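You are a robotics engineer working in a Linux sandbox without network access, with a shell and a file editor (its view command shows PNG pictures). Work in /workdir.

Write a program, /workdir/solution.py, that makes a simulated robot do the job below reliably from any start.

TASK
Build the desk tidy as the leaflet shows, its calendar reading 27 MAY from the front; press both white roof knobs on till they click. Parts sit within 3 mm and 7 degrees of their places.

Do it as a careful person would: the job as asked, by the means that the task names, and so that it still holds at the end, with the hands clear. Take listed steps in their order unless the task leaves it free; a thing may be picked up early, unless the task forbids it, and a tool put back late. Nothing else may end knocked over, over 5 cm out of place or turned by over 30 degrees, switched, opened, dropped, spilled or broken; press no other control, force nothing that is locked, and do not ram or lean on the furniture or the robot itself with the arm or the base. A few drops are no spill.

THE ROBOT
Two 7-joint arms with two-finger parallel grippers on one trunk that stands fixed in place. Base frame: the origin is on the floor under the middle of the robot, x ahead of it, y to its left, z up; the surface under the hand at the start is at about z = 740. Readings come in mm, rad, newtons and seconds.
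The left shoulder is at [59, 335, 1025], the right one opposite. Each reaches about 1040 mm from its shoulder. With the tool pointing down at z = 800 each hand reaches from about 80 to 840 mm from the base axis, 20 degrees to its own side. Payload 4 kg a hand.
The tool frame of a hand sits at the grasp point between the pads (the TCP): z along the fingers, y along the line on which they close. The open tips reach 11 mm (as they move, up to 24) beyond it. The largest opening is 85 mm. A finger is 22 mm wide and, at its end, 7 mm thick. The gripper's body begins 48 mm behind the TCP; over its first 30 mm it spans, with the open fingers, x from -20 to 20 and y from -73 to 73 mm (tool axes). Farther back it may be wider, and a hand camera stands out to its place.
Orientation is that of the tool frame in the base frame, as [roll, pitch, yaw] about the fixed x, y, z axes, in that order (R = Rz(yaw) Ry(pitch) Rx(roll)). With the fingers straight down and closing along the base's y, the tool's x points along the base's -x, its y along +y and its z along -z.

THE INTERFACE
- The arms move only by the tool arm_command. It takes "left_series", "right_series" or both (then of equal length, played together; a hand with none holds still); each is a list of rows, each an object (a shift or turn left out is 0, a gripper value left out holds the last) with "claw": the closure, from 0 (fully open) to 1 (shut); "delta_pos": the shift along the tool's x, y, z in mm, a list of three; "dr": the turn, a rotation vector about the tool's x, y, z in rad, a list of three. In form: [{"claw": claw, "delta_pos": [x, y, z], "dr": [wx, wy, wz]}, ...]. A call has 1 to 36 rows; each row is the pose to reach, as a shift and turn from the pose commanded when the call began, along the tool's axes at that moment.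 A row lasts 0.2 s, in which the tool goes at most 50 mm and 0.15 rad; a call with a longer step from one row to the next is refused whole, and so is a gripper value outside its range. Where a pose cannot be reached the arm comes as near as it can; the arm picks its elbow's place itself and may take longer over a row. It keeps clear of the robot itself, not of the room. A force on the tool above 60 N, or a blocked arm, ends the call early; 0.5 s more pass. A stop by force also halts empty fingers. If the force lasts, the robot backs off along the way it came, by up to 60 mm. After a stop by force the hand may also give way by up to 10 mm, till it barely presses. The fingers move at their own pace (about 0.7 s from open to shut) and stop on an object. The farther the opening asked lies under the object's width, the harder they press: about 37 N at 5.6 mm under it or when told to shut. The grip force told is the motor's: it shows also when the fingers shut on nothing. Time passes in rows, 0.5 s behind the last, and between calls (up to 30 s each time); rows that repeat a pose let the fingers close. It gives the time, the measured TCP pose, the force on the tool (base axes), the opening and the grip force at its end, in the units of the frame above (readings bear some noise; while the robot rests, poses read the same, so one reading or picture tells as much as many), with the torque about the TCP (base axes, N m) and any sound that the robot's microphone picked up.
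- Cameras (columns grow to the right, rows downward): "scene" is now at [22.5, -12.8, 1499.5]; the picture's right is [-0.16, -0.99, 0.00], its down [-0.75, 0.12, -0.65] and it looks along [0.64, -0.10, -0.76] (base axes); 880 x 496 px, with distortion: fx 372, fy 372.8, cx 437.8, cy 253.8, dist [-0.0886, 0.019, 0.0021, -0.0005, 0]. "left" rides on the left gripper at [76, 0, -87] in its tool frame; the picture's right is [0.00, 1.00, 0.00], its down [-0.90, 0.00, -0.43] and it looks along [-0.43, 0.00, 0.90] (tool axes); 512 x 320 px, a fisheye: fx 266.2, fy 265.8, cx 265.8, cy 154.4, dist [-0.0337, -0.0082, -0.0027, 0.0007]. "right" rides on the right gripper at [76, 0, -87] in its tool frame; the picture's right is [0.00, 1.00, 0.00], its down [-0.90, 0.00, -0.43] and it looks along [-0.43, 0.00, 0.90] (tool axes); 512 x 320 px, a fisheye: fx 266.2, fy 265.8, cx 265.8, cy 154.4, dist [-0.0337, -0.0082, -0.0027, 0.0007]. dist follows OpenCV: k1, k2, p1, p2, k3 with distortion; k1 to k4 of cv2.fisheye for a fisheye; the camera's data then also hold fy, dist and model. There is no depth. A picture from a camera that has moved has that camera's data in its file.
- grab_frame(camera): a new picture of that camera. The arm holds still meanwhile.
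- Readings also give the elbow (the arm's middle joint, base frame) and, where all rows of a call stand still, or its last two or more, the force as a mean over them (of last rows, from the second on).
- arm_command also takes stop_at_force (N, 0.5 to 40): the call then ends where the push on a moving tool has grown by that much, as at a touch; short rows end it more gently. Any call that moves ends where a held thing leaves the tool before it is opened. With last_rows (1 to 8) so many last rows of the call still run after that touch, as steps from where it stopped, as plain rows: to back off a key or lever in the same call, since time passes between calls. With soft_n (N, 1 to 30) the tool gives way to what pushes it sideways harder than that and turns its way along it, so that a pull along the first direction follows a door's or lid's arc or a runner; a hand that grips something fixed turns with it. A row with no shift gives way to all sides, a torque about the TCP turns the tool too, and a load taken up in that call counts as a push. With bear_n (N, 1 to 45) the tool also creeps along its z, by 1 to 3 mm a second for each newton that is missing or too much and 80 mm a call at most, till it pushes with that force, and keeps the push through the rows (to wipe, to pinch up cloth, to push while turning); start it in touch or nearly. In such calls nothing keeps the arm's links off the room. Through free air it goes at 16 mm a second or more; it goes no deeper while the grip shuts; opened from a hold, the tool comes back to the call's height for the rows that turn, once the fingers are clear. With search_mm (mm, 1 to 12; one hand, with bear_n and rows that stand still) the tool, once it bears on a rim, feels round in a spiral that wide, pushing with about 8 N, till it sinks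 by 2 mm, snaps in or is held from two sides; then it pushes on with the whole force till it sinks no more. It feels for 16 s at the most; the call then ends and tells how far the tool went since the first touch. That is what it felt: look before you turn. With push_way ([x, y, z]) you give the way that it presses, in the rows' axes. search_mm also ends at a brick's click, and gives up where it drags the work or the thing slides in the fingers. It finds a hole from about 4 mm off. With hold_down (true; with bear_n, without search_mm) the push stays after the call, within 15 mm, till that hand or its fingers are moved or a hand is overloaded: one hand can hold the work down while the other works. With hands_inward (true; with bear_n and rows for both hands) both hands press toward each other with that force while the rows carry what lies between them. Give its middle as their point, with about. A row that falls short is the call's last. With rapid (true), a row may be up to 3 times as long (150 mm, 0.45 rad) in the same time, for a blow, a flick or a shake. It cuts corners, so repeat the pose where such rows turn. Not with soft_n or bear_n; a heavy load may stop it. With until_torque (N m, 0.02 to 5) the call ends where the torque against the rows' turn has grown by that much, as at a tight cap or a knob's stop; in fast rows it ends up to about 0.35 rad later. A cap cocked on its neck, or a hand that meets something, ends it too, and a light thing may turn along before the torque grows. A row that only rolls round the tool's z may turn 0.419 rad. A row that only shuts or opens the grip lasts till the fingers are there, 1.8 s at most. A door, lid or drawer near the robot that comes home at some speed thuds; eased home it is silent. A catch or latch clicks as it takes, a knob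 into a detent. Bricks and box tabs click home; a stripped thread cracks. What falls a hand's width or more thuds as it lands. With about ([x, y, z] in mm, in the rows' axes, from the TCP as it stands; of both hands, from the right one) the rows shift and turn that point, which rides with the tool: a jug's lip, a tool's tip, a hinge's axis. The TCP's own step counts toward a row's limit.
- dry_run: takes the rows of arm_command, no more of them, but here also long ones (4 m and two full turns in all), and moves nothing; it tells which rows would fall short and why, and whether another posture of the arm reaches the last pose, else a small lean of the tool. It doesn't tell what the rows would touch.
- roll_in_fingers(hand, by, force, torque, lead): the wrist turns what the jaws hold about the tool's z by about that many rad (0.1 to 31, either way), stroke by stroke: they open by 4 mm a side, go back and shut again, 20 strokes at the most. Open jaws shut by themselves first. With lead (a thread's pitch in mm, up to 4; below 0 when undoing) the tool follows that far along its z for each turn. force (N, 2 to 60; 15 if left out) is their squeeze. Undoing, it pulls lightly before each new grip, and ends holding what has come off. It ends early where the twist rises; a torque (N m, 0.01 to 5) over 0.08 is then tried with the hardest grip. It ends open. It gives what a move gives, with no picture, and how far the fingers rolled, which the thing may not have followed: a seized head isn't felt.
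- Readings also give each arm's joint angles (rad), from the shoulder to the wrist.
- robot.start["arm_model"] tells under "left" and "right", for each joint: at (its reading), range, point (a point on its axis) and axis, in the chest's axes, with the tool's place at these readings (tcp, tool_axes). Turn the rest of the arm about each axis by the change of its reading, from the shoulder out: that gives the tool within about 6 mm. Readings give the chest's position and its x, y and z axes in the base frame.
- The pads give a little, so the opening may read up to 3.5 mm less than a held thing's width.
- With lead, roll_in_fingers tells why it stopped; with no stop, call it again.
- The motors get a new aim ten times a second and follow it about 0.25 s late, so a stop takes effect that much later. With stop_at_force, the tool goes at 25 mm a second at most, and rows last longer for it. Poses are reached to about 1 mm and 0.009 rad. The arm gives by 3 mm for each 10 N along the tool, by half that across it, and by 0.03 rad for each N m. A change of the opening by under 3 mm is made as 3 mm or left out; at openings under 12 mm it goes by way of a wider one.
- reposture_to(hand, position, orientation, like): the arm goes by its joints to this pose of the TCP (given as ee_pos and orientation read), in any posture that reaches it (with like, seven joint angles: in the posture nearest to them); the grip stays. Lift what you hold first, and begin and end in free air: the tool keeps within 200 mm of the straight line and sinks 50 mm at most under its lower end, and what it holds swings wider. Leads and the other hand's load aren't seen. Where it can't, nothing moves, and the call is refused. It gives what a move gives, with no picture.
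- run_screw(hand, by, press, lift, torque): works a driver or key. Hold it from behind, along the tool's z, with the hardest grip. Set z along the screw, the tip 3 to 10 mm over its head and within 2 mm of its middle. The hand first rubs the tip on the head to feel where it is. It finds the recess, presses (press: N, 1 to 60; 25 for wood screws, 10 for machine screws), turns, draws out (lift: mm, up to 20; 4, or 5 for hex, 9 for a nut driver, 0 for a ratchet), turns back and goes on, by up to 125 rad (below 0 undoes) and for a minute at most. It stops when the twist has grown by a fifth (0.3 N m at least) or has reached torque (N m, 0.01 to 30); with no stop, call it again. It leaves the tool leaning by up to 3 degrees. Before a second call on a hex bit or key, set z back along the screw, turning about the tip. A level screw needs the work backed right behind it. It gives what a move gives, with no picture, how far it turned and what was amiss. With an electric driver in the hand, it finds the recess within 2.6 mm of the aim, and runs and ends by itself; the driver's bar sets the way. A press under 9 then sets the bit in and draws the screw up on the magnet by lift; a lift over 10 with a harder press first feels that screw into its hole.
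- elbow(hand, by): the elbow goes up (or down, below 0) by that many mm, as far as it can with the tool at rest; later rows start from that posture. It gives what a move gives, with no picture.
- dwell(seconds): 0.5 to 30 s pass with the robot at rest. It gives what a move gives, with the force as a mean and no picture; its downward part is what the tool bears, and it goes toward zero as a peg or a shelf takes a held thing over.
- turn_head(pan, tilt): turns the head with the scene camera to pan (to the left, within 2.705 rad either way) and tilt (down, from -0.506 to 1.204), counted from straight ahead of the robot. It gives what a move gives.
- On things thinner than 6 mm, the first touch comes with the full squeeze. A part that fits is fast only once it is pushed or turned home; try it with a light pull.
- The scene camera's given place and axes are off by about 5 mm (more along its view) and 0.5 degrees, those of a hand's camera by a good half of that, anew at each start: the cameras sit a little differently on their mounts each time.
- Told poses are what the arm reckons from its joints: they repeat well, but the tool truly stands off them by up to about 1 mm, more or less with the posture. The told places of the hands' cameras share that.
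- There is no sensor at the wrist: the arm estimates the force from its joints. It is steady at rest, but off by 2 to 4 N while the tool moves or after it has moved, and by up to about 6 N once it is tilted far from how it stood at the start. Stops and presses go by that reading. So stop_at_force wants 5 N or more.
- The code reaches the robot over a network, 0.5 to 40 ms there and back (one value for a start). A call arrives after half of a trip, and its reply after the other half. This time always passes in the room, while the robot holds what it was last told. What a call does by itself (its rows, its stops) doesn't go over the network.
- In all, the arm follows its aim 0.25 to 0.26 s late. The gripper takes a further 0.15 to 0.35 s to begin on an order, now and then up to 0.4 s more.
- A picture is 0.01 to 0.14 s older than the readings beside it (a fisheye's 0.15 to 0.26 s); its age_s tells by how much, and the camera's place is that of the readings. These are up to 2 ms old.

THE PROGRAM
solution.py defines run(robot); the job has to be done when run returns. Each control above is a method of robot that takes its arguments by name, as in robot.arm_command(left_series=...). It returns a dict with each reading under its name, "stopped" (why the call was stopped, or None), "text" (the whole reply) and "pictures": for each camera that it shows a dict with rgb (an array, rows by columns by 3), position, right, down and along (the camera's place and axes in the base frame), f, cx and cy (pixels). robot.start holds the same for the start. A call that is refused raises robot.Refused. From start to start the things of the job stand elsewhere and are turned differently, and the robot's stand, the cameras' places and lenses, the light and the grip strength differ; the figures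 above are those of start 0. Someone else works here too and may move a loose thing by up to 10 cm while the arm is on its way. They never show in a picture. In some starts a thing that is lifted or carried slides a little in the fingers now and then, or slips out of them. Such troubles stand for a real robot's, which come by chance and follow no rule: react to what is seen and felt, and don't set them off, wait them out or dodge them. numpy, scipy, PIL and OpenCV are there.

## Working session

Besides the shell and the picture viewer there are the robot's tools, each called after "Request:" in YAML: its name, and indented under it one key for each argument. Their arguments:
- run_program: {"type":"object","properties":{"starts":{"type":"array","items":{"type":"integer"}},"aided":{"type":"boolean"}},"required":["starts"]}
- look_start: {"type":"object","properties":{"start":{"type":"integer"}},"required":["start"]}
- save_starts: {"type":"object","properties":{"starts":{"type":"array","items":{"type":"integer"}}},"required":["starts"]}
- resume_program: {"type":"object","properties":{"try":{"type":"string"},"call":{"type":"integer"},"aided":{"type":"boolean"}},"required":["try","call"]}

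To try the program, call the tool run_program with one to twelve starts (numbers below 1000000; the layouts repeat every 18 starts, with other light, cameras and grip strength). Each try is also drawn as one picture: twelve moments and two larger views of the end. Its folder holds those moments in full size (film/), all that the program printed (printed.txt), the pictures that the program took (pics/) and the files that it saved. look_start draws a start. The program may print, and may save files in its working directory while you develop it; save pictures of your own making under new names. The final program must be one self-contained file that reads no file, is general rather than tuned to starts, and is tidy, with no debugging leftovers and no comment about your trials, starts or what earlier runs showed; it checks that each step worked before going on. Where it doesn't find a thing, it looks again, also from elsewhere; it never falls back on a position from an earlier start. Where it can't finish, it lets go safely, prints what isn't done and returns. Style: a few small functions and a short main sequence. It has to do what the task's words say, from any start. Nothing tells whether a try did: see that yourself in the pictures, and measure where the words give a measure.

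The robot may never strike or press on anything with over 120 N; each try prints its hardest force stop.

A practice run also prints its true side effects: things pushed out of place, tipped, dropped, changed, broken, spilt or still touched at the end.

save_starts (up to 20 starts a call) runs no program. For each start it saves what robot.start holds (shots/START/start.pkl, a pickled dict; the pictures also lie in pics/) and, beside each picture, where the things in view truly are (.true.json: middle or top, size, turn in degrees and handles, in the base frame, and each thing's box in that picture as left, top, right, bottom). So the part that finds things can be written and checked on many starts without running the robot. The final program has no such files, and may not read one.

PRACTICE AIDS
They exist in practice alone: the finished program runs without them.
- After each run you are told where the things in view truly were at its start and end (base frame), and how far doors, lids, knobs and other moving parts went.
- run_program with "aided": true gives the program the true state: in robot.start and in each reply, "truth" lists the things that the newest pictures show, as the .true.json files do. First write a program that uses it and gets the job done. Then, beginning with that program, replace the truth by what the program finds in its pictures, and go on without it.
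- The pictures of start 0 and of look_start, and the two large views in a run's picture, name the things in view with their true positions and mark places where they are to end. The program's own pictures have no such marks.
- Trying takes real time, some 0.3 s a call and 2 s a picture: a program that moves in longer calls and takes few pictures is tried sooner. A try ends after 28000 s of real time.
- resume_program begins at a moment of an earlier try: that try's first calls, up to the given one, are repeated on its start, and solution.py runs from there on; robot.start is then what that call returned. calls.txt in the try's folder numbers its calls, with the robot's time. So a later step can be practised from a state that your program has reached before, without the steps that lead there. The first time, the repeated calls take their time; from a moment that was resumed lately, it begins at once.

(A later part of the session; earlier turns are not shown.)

```bash
cd /workdir/dev && cat src/00_head.py src/10_shape.py src/15_kit.py src/17_parts.py
```

```text
"""Builds the slot-together desk tidy and sets its calendar to 27 MAY.

Every part has a model made of boxes. The head camera finds the parts roughly, the hand
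cameras fit the models' edges to a fraction of a millimetre, and each part is then picked,
measured in the fingers, lowered into its place and checked there.
Lengths are in mm, angles in rad, and poses are 4 x 4 matrices in the robot's base frame.
"""
import copy
import itertools
from collections import Counter, namedtuple
from functools import cached_property, lru_cache

import cv2
import numpy as np
from scipy import ndimage
from scipy.spatial import ConvexHull, KDTree
from scipy.spatial.transform import Rotation

X, Y, Z = AXES = np.eye(3)
DEG = np.pi / 180
HANDS = ("left", "right")


def NOTE(*words):
    pass


class Trouble(Exception):
    """The job cannot go on."""


class Mishap(Trouble):
    """A step went wrong in a way that another go may mend."""


# ---------------------------------------------------------------- poses

def unit(v):
    return np.asarray(v, float) / np.linalg.norm(v)


def pose(at=(0, 0, 0), turn=(0, 0, 0)):
    """Pose from a place and a rotation vector or matrix."""
    T = np.eye(4)
    T[:3, :3] = turn if np.ndim(turn) == 2 else Rotation.from_rotvec(turn).as_matrix()
    T[:3, 3] = at
    return T


def spin(axis, angle):
    return pose(turn=np.asarray(axis, float) * angle)


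def aimed(at, z, y):
    """Pose with the given z axis and its y axis as near to y as can be."""
    z = unit(z)
    y = unit(y - z * np.dot(y, z))
    return pose(at, np.c_[np.cross(y, z), y, z])


def inv(T):
    return pose(-T[:3, :3].T @ T[:3, 3], T[:3, :3].T)


def put(T, points):
    return np.asarray(points, float) @ T[:3, :3].T + T[:3, 3]


def twist(T):
    """Shift and rotation vector of a pose."""
    return np.r_[T[:3, 3], Rotation.from_matrix(T[:3, :3]).as_rotvec()]


def apart(A, B):
    """Distance and angle between two poses."""
    d = twist(inv(A) @ B)
    return np.linalg.norm(d[:3]), np.linalg.norm(d[3:])


def misfit(A, B):
    """About how far the ends of a part move from one pose to another."""
    return np.dot(apart(A, B), [1, 70])


def between(A, B, count):
    """So many even steps from pose A, the last one being B."""
    d = twist(inv(A) @ B)
    return [A @ pose(d[:3] * k / count, d[3:] * k / count) for k in range(1, count + 1)]


def raised(T, by):
    return pose(Z * by) @ T


def turned(T, angle, about=(0, 0, 0)):
    """The pose turned about the upright through one of its own points."""
    at = put(T, about)
    return pose(at, Z * angle) @ pose(-at) @ T


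def heading(T):
    return np.arctan2(T[1, 0], T[0, 0])


# ---------------------------------------------------------------- shapes

CUBE_WAYS = sorted((pose(turn=R.round()) for R in Rotation.create_group("O").as_matrix()), key=lambda S: -np.trace(S))
SIGHTS = Rotation.from_euler("ZY", np.c_[np.arange(160) * 2.4, np.arccos(np.linspace(-1, 1, 160))]).apply(Z)


def depth_in(boxes, points):
    """How deep each point lies in the deepest of the boxes (below 0: how far outside)."""
    p = points[..., None, :]
    return np.minimum(p - boxes[:, 0::2], boxes[:, 1::2] - p).min(-1).max(-1)


def ticks(lo, hi, step, rim=0.0):
    rim = min(rim, (hi - lo) / 4)
    n = max(2, round((hi - lo - 2 * rim) / step))
    return lo + rim + (np.arange(n) + 0.5) * (hi - lo - 2 * rim) / n


def box_lines(box, step, rim=None):
    """The twelve edges of a box, each as (points, axis); without a rim the points reach the corners."""
    span = np.reshape(box, (3, 2))
    for k in range(3):
        i, j, (lo, hi) = (k + 1) % 3, (k + 2) % 3, span[k]
        t = np.linspace(lo, hi, int((hi - lo) / step) + 2) if rim is None else ticks(lo, hi, step, rim)
        for u, v in itertools.product(span[i], span[j]):
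            yield u * AXES[i] + v * AXES[j] + t[:, None] * AXES[k], k


def ring(centre, axis, radius, count=12):
    """Points on a circle with the directions there, as (n, 6)."""
    a = np.linspace(0, 2 * np.pi, count, endpoint=False)[:, None]
    u, v, _ = aimed(centre, axis, [0.3, 0.5, 0.1])[:3, :3].T
    return np.c_[centre + radius * (u * np.cos(a) + v * np.sin(a)), v * np.cos(a) - u * np.sin(a)]


class Shape:
    """Boxes (x0, x1, y0, y1, z0, z1, colour) less cuts, with points on their edges and faces.

    Blunt boxes stand for round things: they hide and block, and their edges are given as curves.
    Faces narrower than rim show the plywood and not the box's colour.
    """

    def __init__(self, boxes, cuts=(), blunt=(), curves=(), step=3.0, rim=7.0):
        self.colours = [b[6] for b in [*boxes, *blunt]]
        self.boxes = np.array([b[:6] for b in [*boxes, *blunt]], float)
        self.sharp, self.cuts = self.boxes[:len(boxes)], np.array(cuts, float).reshape(-1, 6)
        self.curves, self.step, self.rim = curves, step, rim
        self.lo, self.hi = self.boxes[:, 0::2].min(0), self.boxes[:, 1::2].max(0)
        self.middle, self.size = (self.lo + self.hi) / 2, self.hi - self.lo
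        self.corners = np.array(list(itertools.product(*zip(self.lo, self.hi))))
        self.hull = np.array([c for box in self.boxes for c in itertools.product(*box.reshape(3, 2))])

    def holds(self, points):
        inside = depth_in(self.boxes, points) > 0
        return inside & (depth_in(self.cuts, points) < 0) if len(self.cuts) else inside

    @cached_property
    def frame(self):
        """Points all along the boxes' edges, for clearances."""
        steps = np.clip((self.boxes[:, 1::2] - self.boxes[:, 0::2]).min(1) / 3, 4, 40)
        return np.vstack([p for box, step in zip(self.boxes, steps) for p, _ in box_lines(box, step)])

    @cached_property
    def edges(self):
        """Points on the sharp edges with the directions there, as (n, 6)."""
        rims = [np.clip(cut.reshape(3, 2), box[0::2, None], box[1::2, None]) for cut in self.cuts for box in self.sharp]
        found = [np.zeros((0, 6)), *self.curves]
        for box in [*self.sharp, *(r for r in rims if np.ptp(r, axis=1).all())]:
            for p, k in box_lines(box, self.step, 1.5):
                a, b = 0.1 * AXES[k - 1], 0.1 * AXES[k - 2]
                p = p[self.holds(p[:, None] + [a + b, a - b, b - a, -a - b]).sum(1) % 2 == 1]
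                found.append(np.c_[p, np.tile(AXES[k], (len(p), 1))])
        return np.unique(np.vstack(found).round(3), axis=0)

    def outline(self, eye):
        return self.edges

    @cached_property
    def faces(self):
        """Points on the broad faces with their normals, as (n, 6), and their colours."""
        found, colours = [], []
        for (box, colour), k, side in itertools.product(zip(self.boxes, self.colours), range(3), (0, 1)):
            span, normal = box.reshape(3, 2), AXES[k] * (2 * side - 1)
            p = np.array(list(itertools.product(*([span[k, side]] if i == k else ticks(*span[i], 2 * self.step, 1)
                                                  for i in range(3)))))
            broad = colour is not None and np.delete(np.ptp(span, axis=1), k).min() > self.rim
            p = p[self.holds(p - 0.1 * normal) & ~self.holds(p + 0.1 * normal) & broad]
            found.append(np.c_[p, np.tile(normal, (len(p), 1))])
            colours += [colour] * len(p)
        return np.vstack(found), np.array(colours)

    @cached_property
    def aspects(self):
        """For each of the SIGHTS: points over the faces that show, their colours, their area, and points on edges."""
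        def spread(weights):
            return np.searchsorted(np.cumsum(weights), np.arange(1, 65) * 0.618034 % 1 * np.sum(weights))

        (faces, colours), body, found = self.faces, Body(self, np.eye(4)), []
        for eye in 1000 * SIGHTS:
            areas, edges = np.maximum(faces[:, 3:] @ eye, 0) * ~body.hides(faces[:, :3], eye), self.outline(eye)
            found.append((faces[spread(areas), :3], np.searchsorted(np.unique(colours), colours[spread(areas)]),
                          areas.sum(), edges[spread(~body.hides(edges[:, :3], eye))]))
        points, colours, areas, edges = map(np.array, zip(*found))
        return points, colours, areas / areas.mean(), edges

    @cached_property
    def flips(self):
        """The turns that lay the shape's bulk nearly on itself: those that its details tell apart, and the rest."""
        spans, found = self.boxes.reshape(-1, 3, 2), ([], [])
        volumes = np.ptp(spans, axis=2).prod(1)
        bulk = spans[volumes > 0.35 * volumes.max()]
        size, centre = np.ptp(bulk, axis=(0, 2)), (bulk.min((0, 2)) + bulk.max((0, 2))) / 2
        for S in CUBE_WAYS[1:] if len(self.sharp) else ():
            if np.abs(np.abs(S[:3, :3]) @ size - size).max() < 10:
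                S = pose(centre) @ S @ pose(-centre)
                gaps = KDTree(self.edges[:, :3]).query(put(S, self.edges[:, :3]))[0]
                found[int(gaps.max() < 1.5 and len(set(self.colours)) == 1)].append(S)
        return found

    @cached_property
    def rests(self):
        """The poses in which the shape lies firmly on the plane z = 0 with its middle over the origin."""
        hull, found = ConvexHull(self.frame), []
        mass = np.average(self.boxes.reshape(-1, 3, 2).mean(2), 0, np.ptp(self.boxes.reshape(-1, 3, 2), axis=2).prod(1))
        for plane in np.unique(hull.equations.round(6), axis=0):
            T = pose(-Z * plane[3]) @ inv(aimed([0, 0, 0], -plane[:3], Y if abs(plane[1]) < 0.9 else Z))
            T = raised(T, -put(T, self.frame)[:, 2].min())
            points, centre = put(T, self.frame), put(T, mass)
            foot = ConvexHull(points[points[:, 2] < 0.05, :2], qhull_options="QJ").equations
            if (foot @ [*centre[:2], 1]).max() < -0.2 * centre[2]:
                found.append(pose(-put(T, self.middle) * [1, 1, 0]) @ T)
        return sorted(found, key=lambda T: -T[2, 2])


class Ball(Shape):
    """A ball round the origin, whose outline depends on where it is seen from."""

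    def __init__(self, radius, foot, colour):
        r = radius * 0.55
        super().__init__([], blunt=[(-r, r, -r, r, -r, r, colour)], step=1.5)
        self.radius, self.lo[2] = radius, -foot
        self.corners = np.array(list(itertools.product((-radius, radius), (-radius, radius), (-foot, radius))))
        self.hull, self.size, self.rests = radius * SIGHTS, np.ptp(self.corners, axis=0), [pose(Z * foot)]

    def outline(self, eye):
        k = (self.radius / np.linalg.norm(eye)) ** 2
        return ring(k * eye, eye, self.radius * np.sqrt(1 - k), 40)


class Body:
    """A shape at a pose. With a parent, it moves with that body."""

    def __init__(self, shape, local=None, parent=None):
        self.shape, self.local, self.parent = shape, local, parent

    @property
    def T(self):
        return self.parent.T @ self.local if self.parent else self.local

    @T.setter
    def T(self, T):
        self.local = inv(self.parent.T) @ T if self.parent else T

    @property
    def middle(self):
        return put(self.T, self.shape.middle)

    def is_near(self, point, distance):
        return depth_in(self.shape.boxes, put(inv(self.T), point)) > -distance

    def hides(self, points, eye):
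        """Which points this body hides from the eye."""
        back = inv(self.T)
        p = put(back, points)
        d = put(back, eye) - p
        d[np.abs(d) < 1e-9] = 1e-9
        a = (self.shape.boxes[:, 0::2] + 0.05 - p[:, None]) / d[:, None]
        b = (self.shape.boxes[:, 1::2] - 0.05 - p[:, None]) / d[:, None]
        enter, leave = np.minimum(a, b).max(-1), np.maximum(a, b).min(-1)
        return ((enter < leave) & (leave > 0) & (enter < 1)).any(1)

    def exposure(self, eyes, others):
        """How much of this body's faces shows from each eye, as a share of the most that does."""
        faces = self.shape.faces[0][::1 + len(self.shape.faces[0]) // 200]
        points, normals = put(self.T, faces[:, :3]), faces[:, 3:] @ self.T[:3, :3].T
        near = [self, *(other for other in others if self.clearance([other], 150) < 150)]
        areas = np.array([np.maximum(normals @ unit(eye - self.middle), 0)
                          @ ~np.any([body.hides(points, eye) for body in near], axis=0) for eye in eyes])
        return areas / max(areas.max(), 1e-9)

    def clearance(self, others, enough=25.0):
        """The least distance to the other bodies, up to enough; below 0 they overlap."""
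        least, back = enough, inv(self.T)
        for other in others:
            T = back @ other.T
            corners = put(T, other.shape.corners)
            if np.maximum(corners.min(0) - self.shape.hi, self.shape.lo - corners.max(0)).max() < least:
                for shape, p in (self.shape, put(T, other.shape.frame)), (other.shape, put(inv(T), self.shape.frame)):
                    p = p[((p > shape.lo - least) & (p < shape.hi + least)).all(1)]
                    least = min(least, -depth_in(shape.boxes, p).max(initial=-least))
        return least


def both(box):
    """A box and its mirror image in x."""
    return [box, (-box[1], -box[0], *box[2:])]


def tip_reach(width):
    """How far the finger tips stand beyond the TCP at an opening."""
    return 24.3 - 57.15 * (1 - np.cos(np.arcsin((width / 2 - 5.5) / 57.15)))


@lru_cache
def gripper(width, grown=0):
    """The fingers with their links, the hand, the cameras and the wrist, in the tool frame."""
    w, tip = width / 2, tip_reach(width)
    finger = [(11, w, w + 7, tip - 37, tip), (11, w, w + 14.5, tip - 43, tip - 7),
              (15, w, w + 27, tip - 52, tip - 44), (20, min(w, 8), min(w + 45, 73), -80, tip - 52)]
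    boxes = [(-x - grown, x + grown, *sorted((s * y0, s * (y1 + grown))), z0, z1 + grown, None)
             for x, y0, y1, z0, z1 in finger for s in (-1, 1)]
    hand = [(-20, 20, -40, 40, -80, -48, None), (-46, 46, -50, 50, -355, -80, None),
            (50, 100, -22, 22, -115, -68, None), (0, 90, -50, 50, -205, -140, None)]
    return Shape([], blunt=boxes + hand[:2 if grown else 4])


# ---------------------------------------------------------------- the kit
# A part's frame lies as in the finished tidy: x to the right seen from the front, y to the back, z up.

def gap(u):
    return u - 3.25, u + 3.25


def tall_wall(side):
    """The ledge is on the face that looks to the middle of the tidy."""
    ledge = (*sorted((-3 * side, -8.5 * side)), -38, 21.5, 0, 26, "wood")
    return Shape([(-3, 3, -38, 38, 0, 84, "purple"), (-3, 3, -15, 9, -8, 0, "purple"), ledge],
                 [(-4, 4, *gap(-25), 45, 85), (-4, 4, *gap(25), -1, 35)], [(-2.3, 2.3, -11.3, -6.7, 84, 100, "wood")])


def flower():
    hearts = [put(spin(Y, k * np.pi / 3), 10 * Z) + 24 * Z for k in range(6)]
    petals = np.vstack([ring(heart, Y, 6.7, 18) for heart in hearts])
    outer = (np.linalg.norm(petals[:, None, :3] - hearts, axis=2).min(1) > 6.6) & (petals[:, 2] > 12.5)
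    face = np.vstack([petals[outer & (np.linalg.norm(petals[:, :3] - 24 * Z, axis=1) > 10)], ring(24 * Z, Y, 5.3)])
    return Shape([(-13, 13, -3, 3, 0, 7.5, "orange"), (-9, 9, -3, 3, -6, 0, "orange")], (),
                 [(-6, 6, -3, 3, 7.5, 37, "orange"), (-15.2, 15.2, -3, 3, 16, 32, "orange")],
                 [face + [0, y, 0, 0, 0, 0] for y in (-3, 3)])


def bar(colour):
    return Shape([(-36, 36, -6, 6, -6, 6, colour)])


def cube(colour):
    return Shape([(-18, 18, -18, 18, -18, 18, colour)])


BASE = Shape([(-130, 130, -46, 46, -13, 0, "wood")],
             [*both((*gap(40.5), -16.3, 8.2, -9, 1)), *both((*gap(108.5), -16.3, 8.2, -9, 1)),
              *both((42.3, 72.8, *gap(24), -9, 1))])
BACK_WALL = Shape([(-123.5, 123.5, -3, 3, 0, 70, "wood"), *both((42.5, 72.5, -3, 3, -8, 0, "wood"))],
                  [c for x, z in ((40.5, 35), (74.5, 52), (108.5, 35)) for c in both((*gap(x), -4, 4, z, 71))])
END_WALL = Shape([(-3, 3, -38, 38, 0, 70, "teal"), (-3, 3, -15, 9, -8, 0, "teal")],
                 [(-4, 4, *gap(-25), 45, 71), (-4, 4, *gap(25), -1, 35)])
DIVIDER = Shape([(-3, 3, -38, 38, 0, 70, "yellow")], [(-4, 4, *gap(y), -1, 52) for y in (-25, 25)])
FRONT_PANEL = Shape([(-43, 43, -3, 3, 45, 70, "pink"), (-36.7, 43, -3, 3, 0, 45, "pink")],
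                    [(*gap(28), -4, 4, -1, 45), (*gap(-6), -4, 4, 52, 71)])
DRAWER = Shape([(-31.5, 31.5, -28.5, -24.6, 0, 24, "pink"), (-31.5, 31.5, 25, 28.5, 0, 24, "wood"),
                *both((28, 31.5, -24.6, 25, 0, 24, "wood")), (-28, 28, -24.6, 25, 0, 3.8, "wood")],
               blunt=[(-6, 6, -39.5, -28.5, 6, 18, None)], rim=0)
SHELF = Shape([(-37, 37, -29.5, 29.5, 0, 6, "wood"), (-25, 25, 8.5, 14.4, 6, 34, "wood")])
ROOF = Shape([(-52, 52, -29, 29, 0, 6, "wood")], [(-9.2, 9.2, *gap(0), -1, 7)],
             curves=[ring([x, 0, z], Z, 2.7, 8) for x in (-40.5, 40.5) for z in (0, 6)])
KNOB = Ball(8.35, 7.3, "white")

TABLE_TOP = 740.0
TABLE = Shape([(-400, 400, -605, 605, -25, 0, "table")], step=25)
WALLS = Shape([(400, 900, -1100, 1100, -100, 1200, None), (-900, 900, -1100, -605, -100, 1200, None)])
LEAFLET = Shape([(0, 2, -215, 215, 0, 308, "paper")], step=12)
MAT = Shape([(-131, 131, -135, 135, 0, 6, "dark")], step=8)
STAND = Shape([(-126, 126, -28, 28, -12, 0, "dark")], step=8)
RACK = Shape([(-136, 136, -126, 48, -12, 0, "dark")], step=8)


# Printed marks as bitmaps: digits of 16 x 24 dots a mm apart, words of 48 x 12 dots 2/3 mm apart.
MARKS = {
    "0": "01800ff01ff83ffc7c3c781e781ef81ef81ef81ef81ff81ff81ff81ff81ff81ef81ef81e783e7c3c3ffc3ff80ff003c0",
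    "1": "01c007e00fe03fe07fe073e001e001e001e001e001e001e001e001e001e001e003e003e003f03ffe7fff7fff7fff7fff",
    "2": "000007f01ffc3ffe7c3e781e301f001e001e003e007e00fc01f803f007e00fc01f803f007e00ff00ffffffffffffffff",
    "3": "03c01ff83ffc7ffe7c3e781e001e001e003e00fc03f803f803fc007e003f001f301f781ff83f7fff7ffe3ffc1ff80000",
    "4": "00000078007c00fc01fc03fc03fc077c0e3c0e3c1c3c3c3c783c703cf03cf87effffffffffff00fe007e003e003e003c",
    "6": "00000ff01ff83ffc7c3c781c7800f000f000f3f0fff8fffcfc3ef81ef81ef01ff01ff81e781e7c3e3ffc1ffc0ff00180",
    "7": "ffffffffffffffff001f003e003c007c00f800f001f001e003e003c007c007c007800f800f800f800f800f800f800f80",
    "8": "07e01ff83ffc7c3e781e781e781e781e3c3c3ffc0ff00ff03ffc7c3e781ef81ff81ff81ff81f781e7c3e3ffc1ff807e0",
    "MAY": "00000020000001e1c070030001e3e0ff9f8003fff1ff3f8003fffffe3f0003fffffe3f00"
           "03fffffe3e0003ffffff3c0001ffffff3c0001ffff9e3c0001ff7f0c3c00001c0e000800",
    "JUNE": "07800ce0c7fc07cc1cf0effc03dc1cf8ef1801dc1cf8ef0001dc1cfcef0001dc1cffeffc"
            "01dc1cffeffc01dc1ce7ef00018c1ce7ef003f8f38e3ef803f87f8c3effe1e03e001c7fc",
    "JULY": "00c003c0081001ff07e01c3801ff07f01ef001ff87f00ff001ff87f007e001ff87f007c0"
            "01ff87f803c001ff8ff803c007fffffe03c00ff7fffe07c00fe3fffe07c00fc1f8f86180"}


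def printed(text, depth, normal, up=Z):
    """A printed face: its pose on the part and its marks at two dots a mm."""
    rows, scale = (24, 2) if len(text) == 1 else (12, 4 / 3)
    dots = np.unpackbits(np.frombuffer(bytes.fromhex(MARKS[text]), np.uint8)).reshape(rows, -1)
    marks = np.pad(cv2.resize(dots.astype(np.float32), None, fx=scale, fy=scale), 3)
    return aimed(depth * normal, normal, up), cv2.GaussianBlur(marks, (0, 0), 1)


Grip = namedtuple("Grip", "T width cost")


def grips(at, across, width, tilts=(0, 15, 30, 42), up=Z, play=11.0, cost=0.0):
    """Grips in a part's frame that close along across and reach down to at, leaning by each tilt either way."""
    found = []
    for tilt in sorted({side * t * DEG for t in tilts for side in (1, -1)}):
        back, rise = put(spin(across, tilt), up), 11 * np.sin(tilt)
        tips = at + abs(rise) * up - np.clip(rise, -play, play) * np.cross(across, up)
        found += [Grip(aimed(tips + back * tip_reach(width), -back, flip * across), width, cost + tilt ** 2)
                  for flip in (1, -1)]
    return found


@lru_cache
def spare_grips(shape):
    """Grips across a shape from each of its six sides: in the middle and near the ends, deep and less deep."""
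    solid = Shape([(*box, None) for box, colour in zip(shape.boxes, shape.colours) if colour])
    found = []
    for up, across in itertools.product([*AXES, *-AXES], AXES):
        if abs(up @ across) > 0.5:
            continue
        side = np.cross(across, up)
        s, a, h = (solid.frame @ np.c_[side, across, up]).T
        end = np.ptp(s) / 2 - 12
        for off in (0, -end, end) if end > 15 else (0,):
            at = (s.min() + s.max()) / 2 + off
            near, deepest = abs(s - at) < 11, h.min() + 1.5
            for height in {max(h[near].max() - depth, deepest) for depth in (17, 33 * (len(shape.boxes) > 1) or 17)}:
                span = a[near & (h > height + 1)]
                if np.ptp(span) < 80:
                    tips = side * at + up * height + across * (span.min() + span.max()) / 2
                    found += grips(tips, across, np.ptp(span), (0, 20, 35, 45, 55), up, max(end + 4 - abs(off), 3),
                                   0.5 + abs(off) / 30 + np.ptp(span) / 80)
    return found


ONE_WAY = [np.eye(4)]
TWO_WAYS = [np.eye(4), spin(Z, np.pi)]
BAR_WAYS = [S for S in CUBE_WAYS if S[0, 0]]


class Part(Body):
    """A piece of the kit, and how it goes into the tidy.

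    place is its pose there, same lists the turns of it that are as good, and holds the grips to set it with.
    way lists the poses, from its place, that it is led through; at the last one it is let go. With a push,
    it is then pushed home at that height. It is lined up with the part named in on, or else with the base.
    """

    def __init__(self, name, shape, place, holds, same=ONE_WAY, way=ONE_WAY, push=None, on=None, prints=()):
        super().__init__(shape)
        self.name, self.place, self.same, self.way, self.push, self.on = name, place, same, way, push, on
        self.holds = [hold._replace(T=S @ hold.T) for S in (same if len(same) > 2 else ONE_WAY) for hold in holds]
        self.prints, self.home, self.seat, self.lost_at, self.tried = prints, None, None, None, Counter()

    @property
    def grips(self):
        return self.holds + (spare_grips(self.shape) if len(self.shape.sharp) else [])

    @property
    def placed(self):
        return self.seat is not None

    @property
    def racked(self):
        return self.is_racked(self.T)

    def is_racked(self, T):
        """Whether it would stand, at this pose, in the holder that it came in."""
        return self.home is not None and misfit(T, self.home) < 30


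def rolled(x, z, angle, edge):
    """A shift, and a roll about the bottom edge at x = edge that lifts the other one."""
    return pose([x + edge, 0, z], Y * angle * DEG * np.sign(edge)) @ pose(-X * edge)


def kit():
    """The parts in the order of the leaflet."""
    sides = {"left": -1, "right": 1}
    cube_hold = grips(Z * 2, Y, 36, (0, 15))
    return [
        Part("back wall", BACK_WALL, pose(24 * Y), [g for x in (0, -57, 57) for g in grips([x, 0, 54], Y, 6, (0, 15, 30, 40, 50), cost=abs(x) / 30)],
             TWO_WAYS),
        *(Part(f"{n} tall wall", tall_wall(s), pose([40.5 * s, -1, 0]), grips(64 * Z, X, 6)) for n, s in sides.items()),
        *(Part(f"{n} end wall", END_WALL, pose([108.5 * s, -1, 0]), grips(52 * Z, X, 6)) for n, s in sides.items()),
        *(Part(f"{n} front panel", FRONT_PANEL, pose([80.5 * s, -26, 0], Z * np.pi * (s < 0)),
               grips([-6, 0, 52], Y, 6, (0, 15)) + grips([-6, 0, 58], Y, 6, (0, 15, 30), cost=1)) for n, s in sides.items()),
        *(Part(f"{n} divider", DIVIDER, pose([74.5 * s, -1, 0]),
               grips(53 * Z, X, 6) + grips(58 * Z, X, 6, cost=1), TWO_WAYS) for n, s in sides.items()),
        Part("drawer", DRAWER, pose(-8.5 * Y), grips([0, -17.5, 4], X, 63, (15, 25, 35), play=0), push=1.5,
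             way=[pose(-28 * Y) @ W for W in (rolled(2, 28, 7, -31.5), rolled(2, 22, 7, -31.5), rolled(-0.8, 22, 7, -31.5),
                                              pose([-0.8, 0, 22]), pose([0, 0, 15]), pose())]),
        Part("shelf", SHELF, pose([0, -9, 26]), grips([0, 11.45, 19], Y, 5.9, (0,)),
             way=[pose([0, -6, 0])], push=1.5),
        Part("green bar", bar("green"), pose([0, -6.5, 38]), grips(Z * -4, Y, 12, (0, 15)), BAR_WAYS, [pose(-21 * Y)], 5.5, "shelf"),
        Part("blue bar", bar("blue"), pose([0, -18.5, 38]), grips(Z * -0.3, Y, 12, (0, 15)), BAR_WAYS, [pose(-12.5 * Y)], 5.5, "shelf"),
        Part("white bar", bar("white"), pose([0, -30.5, 38]), grips(Z * 1.5, Y, 12, (0,)), way=[pose([0, -1.2, 5])],
             push=5.5, on="shelf", prints=[printed("MAY", 6, -Y), printed("JUNE", 6, Z, Y), printed("JULY", 6, Y)]),
        Part("pink cube", cube("pink"), pose([-18.5, -19, 62]), cube_hold, on="shelf", way=[pose([4, -1, 50]), pose([4, -1, 4]), pose([-0.3, -1, 4]), pose([-0.3, -1, 0])],
             prints=[printed("2", 18, -Y), printed("0", 18, Z, Y), printed("1", 18, -X), printed("3", 18, X),
                     printed("4", 18, Y)]),
        Part("cream cube", cube("cream"), pose([18.5, -19, 62]), cube_hold, on="shelf", way=[pose([0, -1, 0])],
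             prints=[printed("7", 18, -Y), printed("6", 18, Z, Y), printed("0", 18, -X), printed("1", 18, X),
                     printed("2", 18, Y), printed("8", 18, -Z, -Y)]),
        Part("roof", ROOF, pose([0, -10, 84]), grips(Z * -4, Y, 58, (0, 15, 30)) + grips(Z * 1.5, Y, 58, (0, 15), cost=1.5),
             TWO_WAYS),
        *(Part(f"{n} knob", KNOB, pose([40.5 * s, -10, 97.3]), grips(-5.8 * Z, Y, 16.7, (0, 15, 30, 42, 50, 55, 58)),
               [spin(Z, a * DEG) for a in range(0, 360, 30)], on="roof") for n, s in sides.items()),
        Part("flower", flower(), pose([0, -10, 90]), grips(20 * Z, Y, 6), TWO_WAYS, on="roof")]


# How the flat parts come packed in their rack.
RACKED = {"left end wall": pose([-110, 0, 0]), "left divider": pose([-66, 0, -8]), "left tall wall": pose([-22, 0, 0]),
          "right end wall": pose([22, 0, 0]), "right divider": pose([66, 0, -8]), "right tall wall": pose([110, 0, 0]),
          "left front panel": pose([-79.2, -92, -8], Z * np.pi), "right front panel": pose([20.9, -92, -8]),
          "flower": pose([105, -92, 0])}
```

```bash
cd /workdir/dev && cat src/30_arm.py src/40_desk.py
```

```text
# ---------------------------------------------------------------- the arms

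UPPER_ARM, FOREARM, HAND = 420.8, 314.3, 309.5
JOINT_LOW = np.array([-2.9, -1.9, -3.0, 0.16, -1.75, -1.95, -2.8])
JOINT_HIGH = np.array([2.9, 1.9, 3.0, 2.42, 1.75, 1.95, 2.8])
OPEN = 85
BACK_OFF = 70
LINKS = [Shape([], blunt=[(-50, 50, -50, 50, -40, length + 40, None)]) for length in (UPPER_ARM, FOREARM)]


class Arm:
    """One arm with its gripper and camera."""

    def __init__(self, robot, name):
        self.robot, self.name = robot, name
        self.side = 1 if name == "left" else -1
        self.signs = np.array([-self.side, 1, self.side, 1, self.side, 1, self.side])
        self.shoulder = np.array(robot.start["chest position"]) + [60, 330 * self.side, 0]
        self.rest = aimed([210, 410 * self.side, 1050], -Z, -Y)
        self.clicks = 0
        self.read(robot.start)
        self.aim, self.held, self.span = self.T, None, 0
        self.mount = inv(self.T) @ picture_pose(robot.start["pictures"][name])
        self.camera = Camera()

    def read(self, reply):
        turn = Rotation.from_euler("xyz", reply[self.name + "_orientation"]).as_matrix()
        self.T = pose(reply[self.name + "_ee_pos"], turn)
        self.q = np.array(reply[self.name + "_joint angles"]) * self.signs
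        self.width = reply[self.name + "_grip_width"]
        self.force = np.array(reply[self.name + "_contact_force"])
        self.stop, self.reply = reply.get("stopped"), reply
        self.clicks += any(sound in str(reply.get("heard")) for sound in ("click", "snap"))

    def posture(self, T):
        """Joint angles with the elbow up for one pose or many; NaN where they would near a limit or the head."""
        wrist = T[..., :3, 3] - HAND * T[..., :3, 2]
        d = wrist - self.shoulder
        span = np.linalg.norm(d, axis=-1)
        bend = np.arccos(np.clip((span ** 2 - UPPER_ARM ** 2 - FOREARM ** 2) / (2 * UPPER_ARM * FOREARM), -1, 1))
        lean = np.arccos(d[..., 2] / span) - np.arctan2(FOREARM * np.sin(bend), UPPER_ARM + FOREARM * np.cos(bend))
        swing = np.arctan2(d[..., 1], d[..., 0])
        forearm = Rotation.from_euler("ZY", np.c_[swing.ravel(), np.ravel(lean + bend)]).inv().as_matrix()
        M = forearm.reshape(T[..., :3, :3].shape) @ T[..., :3, :3] * [-1, -1, 1]
        s = np.where(M[..., 0, 2] > 0, 1, -1)
        q = np.stack([swing, lean, 0 * s, bend, np.arctan2(s * M[..., 1, 2], s * M[..., 0, 2]),
                      s * np.arccos(np.clip(M[..., 2, 2], -1, 1)), np.arctan2(s * M[..., 2, 1], -s * M[..., 2, 0])], -1)
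        ok = ((q > JOINT_LOW) & (q < JOINT_HIGH)).all(-1) & (np.abs(q[..., 5]) > 0.25)
        ok &= np.hypot(wrist[..., 0] + 60, wrist[..., 1]) > 140
        return np.where(ok[..., None], q, np.nan)

    def chain(self, q):
        """The poses of the upper arm, the forearm and the tool at joint angles q."""
        upper = pose(self.shoulder) @ spin(Z, q[0]) @ spin(Y, q[1]) @ spin(Z, q[2])
        fore = upper @ pose(Z * UPPER_ARM, Y * q[3])
        return upper, fore, fore @ pose(Z * FOREARM, Z * q[4]) @ spin(Y, q[5]) @ pose(Z * HAND, Z * (q[6] + np.pi))

    def strain(self, T):
        """How awkward poses are for this arm; infinite where they are out of reach."""
        bend, roll, pitch, twirl = np.moveaxis(self.posture(T)[..., 3:], -1, 0)
        over = np.stack([0.3 - bend, 0.6 - bend, bend - 2.1, abs(roll) - 0.6, 0.7 - pitch, pitch - 1.7, abs(twirl) - 1.9], -1)
        return np.nan_to_num(np.maximum(over, 0) @ [20, 4, 3, 1, 2, 4, 1] + 0.1 * abs(twirl), nan=np.inf, posinf=np.inf)

    def detour(self, T):
        """The largest joint turn from here to each pose."""
        return np.nan_to_num(np.abs(self.posture(T) - self.q).max(-1))

    def lifted(self, T, height):
        """The pose raised to a height, and shifted toward the shoulder or away if it must be."""
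        inward = unit((self.shoulder - T[:3, 3]) * [1, 1, 0])
        tries = [pose(inward * d + Z * (height - T[2, 3])) @ T for d in (0, 30, -30, 60, -60, 100, 150)]
        return next((U for U in tries if self.strain(U) < np.inf), T)

    def bodies(self, T, width=None):
        """The hand and what it holds, with the tool at T."""
        hand = Body(gripper(round(self.width if width is None else width)), T)
        return [hand, Body(self.held.shape, T @ self.held.local)] if self.held else [hand]

    def limbs(self, q, width=None):
        """The whole arm at joint angles q."""
        *links, tool = self.chain(q)
        return [*map(Body, LINKS, links), *self.bodies(tool, width)]

    def jump(self, T, q=None, splits=3):
        """Goes by the joints, through free air; a way that the robot refuses is taken in halves."""
        q = self.posture(T) if q is None else q
        try:
            self.read(self.robot.reposture_to(hand=self.name, position=T[:3, 3].tolist(),
                                              orientation=Rotation.from_matrix(T[:3, :3]).as_euler("xyz").tolist(),
                                              like=(q * self.signs).tolist()))
        except self.robot.Refused:
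            if not splits:
                raise Mishap(f"the {self.name} arm finds no way") from None
            half = (self.q + q) / 2
            self.jump(self.chain(half)[2], half, splits - 1)
            return self.jump(T, q, splits - 1)
        self.aim = self.T if self.stop else T
        self.check_hold()
        if self.stop:
            raise Mishap(f"the {self.name} arm was stopped")

    def move(self, *poses, step=30.0, width=None, **options):
        """Goes straight from pose to pose; returns whether the last one was reached without a stop."""
        path = [self.aim]
        for T in poses:
            distance, angle = apart(path[-1], T)
            path += between(path[-1], T, int(max(distance / step, angle / min(0.1, step / 80))) + 1)
        claw = {} if width is None else {"claw": float(np.clip(1 - width / OPEN, 0, 1))}
        for i in range(0, len(path) - 1, 36):
            leg = path[i:i + 37]
            shifts = [twist(inv(self.aim) @ T).tolist() for T in leg[1:]]
            rows = [{"delta_pos": d[:3], "dr": d[3:], **claw} for d in shifts]
            self.read(self.robot.arm_command(**{self.name + "_series": rows}, **options))
            if "out of reach" in self.reply["text"] and misfit(self.T, leg[-1]) > 4:
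                self.stop = self.stop or "out of reach"
            if self.stop:
                line = [T for A, B in zip(leg, leg[1:]) for T in between(A, B, 20)]
                self.aim = min(line, key=lambda T: np.linalg.norm(T[:3] - self.T[:3]))
                self.aim = self.aim if apart(self.aim, self.T)[0] < 3 else self.T
                break
            self.aim = leg[-1]
        self.check_hold()
        return not self.stop

    def feel(self, *poses, force=10):
        """Goes slowly, and stops at a touch."""
        return self.move(*poses, step=2.5, stop_at_force=force)

    def press(self, force):
        """Presses straight down till it bears with a force."""
        self.move(raised(self.aim, -32), step=1.6, stop_at_force=force)

    def drag(self, shift):
        """Goes down till it touches, and then sideways while it bears down lightly."""
        self.feel(raised(self.aim, -14), force=7)
        self.move(self.aim, self.aim, pose(shift) @ self.aim, step=4, bear_n=10, push_way=(-self.aim[2, :3]).tolist())
        self.aim = self.T

    def check_hold(self):
        """Notices the loss of the held part, which is then looked for under the hand."""
        part = self.held
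        if part and ("left the tool" in (self.stop or "") or self.width < max(self.span - 4, 1)):
            self.release()
            part.local, part.lost_at = None, part.middle
            raise Mishap("it slipped out of the fingers")

    def release(self):
        part, self.held = self.held, None
        part.parent, part.local = None, part.T

    def grip(self, width):
        self.move(self.aim, width=width)


# ---------------------------------------------------------------- the desk: what is where, and moving about

STILL = [0.01] * 3 + [1e-4] * 3
MOUNT = [3, 3, 3, 0.006, 0.006, 0.006]


class Desk:
    """Both arms, and all that is known to stand on the table."""

    def __init__(self, robot):
        self.robot, self.head = robot, Camera()
        self.arms = [Arm(robot, name) for name in HANDS]
        self.table, self.leaflet, self.mat, self.rack, self.stand, self.base = (
            Body(shape) for shape in (TABLE, LEAFLET, MAT, RACK, STAND, BASE))
        self.walls = Body(WALLS, np.eye(4), self.table)
        self.parts = {part.name: part for part in kit()}

    def other(self, arm):
        return self.arms[arm is self.arms[0]]

    @property
    def clicks(self):
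        return sum(arm.clicks for arm in self.arms)

    def tidy(self):
        return [self.base, *(part for part in self.parts.values() if part.placed)]

    def things(self, *without):
        """What stands on the table, as far as it has been found."""
        every = [self.leaflet, self.mat, self.rack, self.stand, self.base, *self.parts.values()]
        without = [*without, *(arm.held for arm in self.arms)]
        return [body for body in every if body.local is not None and body not in without]

    def goal(self, part):
        under = self.parts.get(part.on)
        return (under.T @ inv(under.place) if under else self.base.T) @ part.place

    def floor(self, point):
        """The height of the table, or of the mat on it, under a point."""
        on_mat = self.mat.local is not None and MAT.holds(put(inv(self.mat.T), point) * [1, 1, 0] + Z)
        return TABLE_TOP + MAT.hi[2] * on_mat

    def room(self, bodies, *without, enough=25.0):
        """The least distance from the bodies to anything in the room."""
        fixed = [self.table, self.walls] if self.table.local is not None else []
        return min(body.clearance(self.things(*without) + fixed, enough) for body in bodies)

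    def free_space(self, *without):
        """A function that tells how far points on the table are from its edge and from the things on it."""
        cell, corner = 3, self.table.T[:2, 3] - 900
        free = np.zeros((600, 600), np.uint8)
        for body in [self.table, *self.things(*without)]:
            outline = (put(body.T, body.shape.corners)[:, :2] - corner) / cell
            cv2.fillConvexPoly(free, cv2.convexHull(outline.round().astype(np.int32)), int(body is self.table))
        gaps = cell * cv2.distanceTransform(free, cv2.DIST_L2, 5).T
        return lambda points: gaps[tuple(np.moveaxis((points[..., :2] - corner) / cell + 0.5, -1, 0).astype(int))]

    def headroom(self, shape, T, *without, gap=15.0):
        """How far a shape at T has to rise till it can be carried off."""
        for rise in range(150, -1, -3):
            if self.room([Body(shape, raised(T, rise))], *without, enough=gap) < gap:
                return rise + 3
        return 0

    def lift(self, part):
        """How far a part is to be lifted to be over its neighbours."""
        near = [body for body in self.things(part, self.leaflet) if part.clearance([body], 45) < 45]
        top = max([TABLE_TOP, *(put(body.T, body.shape.corners)[:, 2].max() for body in near)])
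        return max(top - put(part.T, part.shape.corners)[:, 2].min() + 15, 35)

    def arm_room(self, arm, q, width=None, enough=25.0):
        """The least room that an arm has at joint angles q; it keeps a wider berth of the other arm."""
        if np.isnan(q).any():
            return -np.inf
        limbs, others = arm.limbs(q, width), self.other(arm).limbs(self.other(arm).q)
        enough = min(limb.clearance(others, 1.6 * enough) for limb in limbs) / 1.6
        return self.room(limbs[2:], enough=enough)

    def crowds(self, arm, T):
        """Whether an arm with its tool at T comes near the other one at its rest."""
        other = self.other(arm)
        others = other.limbs(other.posture(other.rest))[:3]
        return min(limb.clearance(others, 40) for limb in arm.limbs(np.nan_to_num(arm.posture(T)))) < 40

    def swept_room(self, arm, start, end):
        """The least room along a move by the joints."""
        count = int(np.nan_to_num(np.abs(end - start) @ [25, 25, 10, 20, 12, 12, 6])) + 3
        return min(self.arm_room(arm, q) for q in np.linspace(start, end, count))

    def travel(self, arm, T, width=None):
        """Takes the hand through free air to T, over whatever is in the way; an idle other arm makes way first."""
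        if T is not arm.rest:
            self.make_way(arm)
        if width is not None and abs(arm.width - width) > 3:
            arm.grip(width)
        wanted, best = min(self.arm_room(arm, arm.q), self.arm_room(arm, arm.posture(T)), 22) - 4, (-np.inf, [])
        for (inward, back), height in itertools.product(((0, 0), (0, 110), (90, 0)), (0, 860, 910, 960, 1010, 1070)):
            ends = [U if U is arm.rest else pose(unit((arm.shoulder - U[:3, 3]) * [1, 1, 0]) * inward) @ U @ pose(-Z * back)
                    for U in (arm.aim, T)]
            route = [arm.lifted(U, max(height, U[2, 3])) for U in ends if inward or back or U[2, 3] < height] + [T]
            joints = [arm.q, *map(arm.posture, route)]
            room = min(self.swept_room(arm, *leg) for leg in zip(joints, joints[1:]))
            best = max(best, (room, route), key=lambda b: b[0])
            if room >= wanted:
                break
        NOTE("travel", arm.name, len(best[1]), best[0], wanted) if best[0] < wanted else None
        if best[0] < min(wanted, 3) or not best[1]:
            raise Mishap(f"the {arm.name} arm has no free way")
        for U in best[1]:
            arm.jump(U)

    def park(self, arm):
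        if arm.aim is not arm.rest:
            self.travel(arm, arm.rest)
            arm.aim = arm.rest

    def make_way(self, arm):
        if not self.other(arm).held:
            self.park(self.other(arm))

    def viewpoints(self, arm, body, distance, variety=1.0, keep_off=()):
        """Tool poses from which the hand's camera sees a body well, each as unlike those before it as is handy."""
        self.make_way(arm)
        other = self.other(arm)
        choices = np.array(list(itertools.product((1, 1.15, 1.3, 1.5), range(0, 360, 30), (15, 33, 48, 62), range(0, 360, 20))))
        eyes = np.tile(np.eye(4), (len(choices), 1, 1))
        eyes[:, :3, :3] = Rotation.from_euler("ZYZ", choices[:, [3, 2, 1]] - [0, 180, 0], degrees=True).as_matrix()
        eyes[:, :3, 3] = body.middle - eyes[:, :3, 2] * distance * choices[:, :1]
        shown = np.resize(body.exposure(eyes[:72, :3, 3], [*self.things(body), other.bodies(other.T)[0]]), len(eyes))
        tools = eyes @ inv(arm.mount)
        joints = arm.posture(tools)
        costs = (0.5 * arm.strain(tools) + 0.3 * arm.detour(tools) + 2 * (1 + tools[:, 2, 2])
                 + 4 * choices[:, 0] + abs(choices[:, 2] - 33) / 40 + 8 * (1 - np.minimum(shown, 0.8)) ** 2)
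        costs[~(joints[:, 5] > 0.35) | (tools[:, 2, 2] > -0.5) | (shown < 0.1)] = np.inf
        novelty = np.full(len(tools), 1.7)
        while costs.min() < np.inf:
            i = np.argmin(costs - variety * novelty)
            T, costs[i] = tools[i], np.inf
            if arm.bodies(T, OPEN)[0].clearance(keep_off, 35) >= 35 and self.arm_room(arm, joints[i], OPEN, 28) >= 28:
                yield T
                novelty = np.minimum(novelty, Rotation.from_matrix(T[:3, :3].T @ tools[:, :3, :3]).magnitude())

    def stereo(self, arm, baseline=50):
        """Two pictures: one from here and one from a step aside."""
        views = [self.look(arm)]
        steps = [pose(put(spin(Z, a * DEG), X * baseline) + 10 * Z) @ arm.aim for a in range(0, 360, 45)]
        across = [abs((T[:3, 3] - arm.aim[:3, 3]) @ arm.aim[:3, 1]) / baseline for T in steps]
        costs = [arm.strain(T) - self.arm_room(arm, arm.posture(T)) / 2 - 3 * a for T, a in zip(steps, across)]
        if min(costs) < 0:
            arm.move(steps[np.argmin(costs)])
            views.append(self.look(arm))
        return views

    def look(self, arm):
        """A picture from a hand's camera."""
        arm.read(self.robot.dwell(seconds=0.5))
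        self.other(arm).read(arm.reply)
        for each in self.arms:
            each.check_hold()
        picture = self.robot.grab_frame(camera=arm.name)["pictures"][arm.name]
        hands = [Body(gripper(round(a.width), 1), a.T) for a in self.arms]
        loads = [Body(a.held.shape, a.held.T) for a in self.arms if a.held]
        return View(picture, arm.T @ arm.mount, arm.camera, hands, loads)
```

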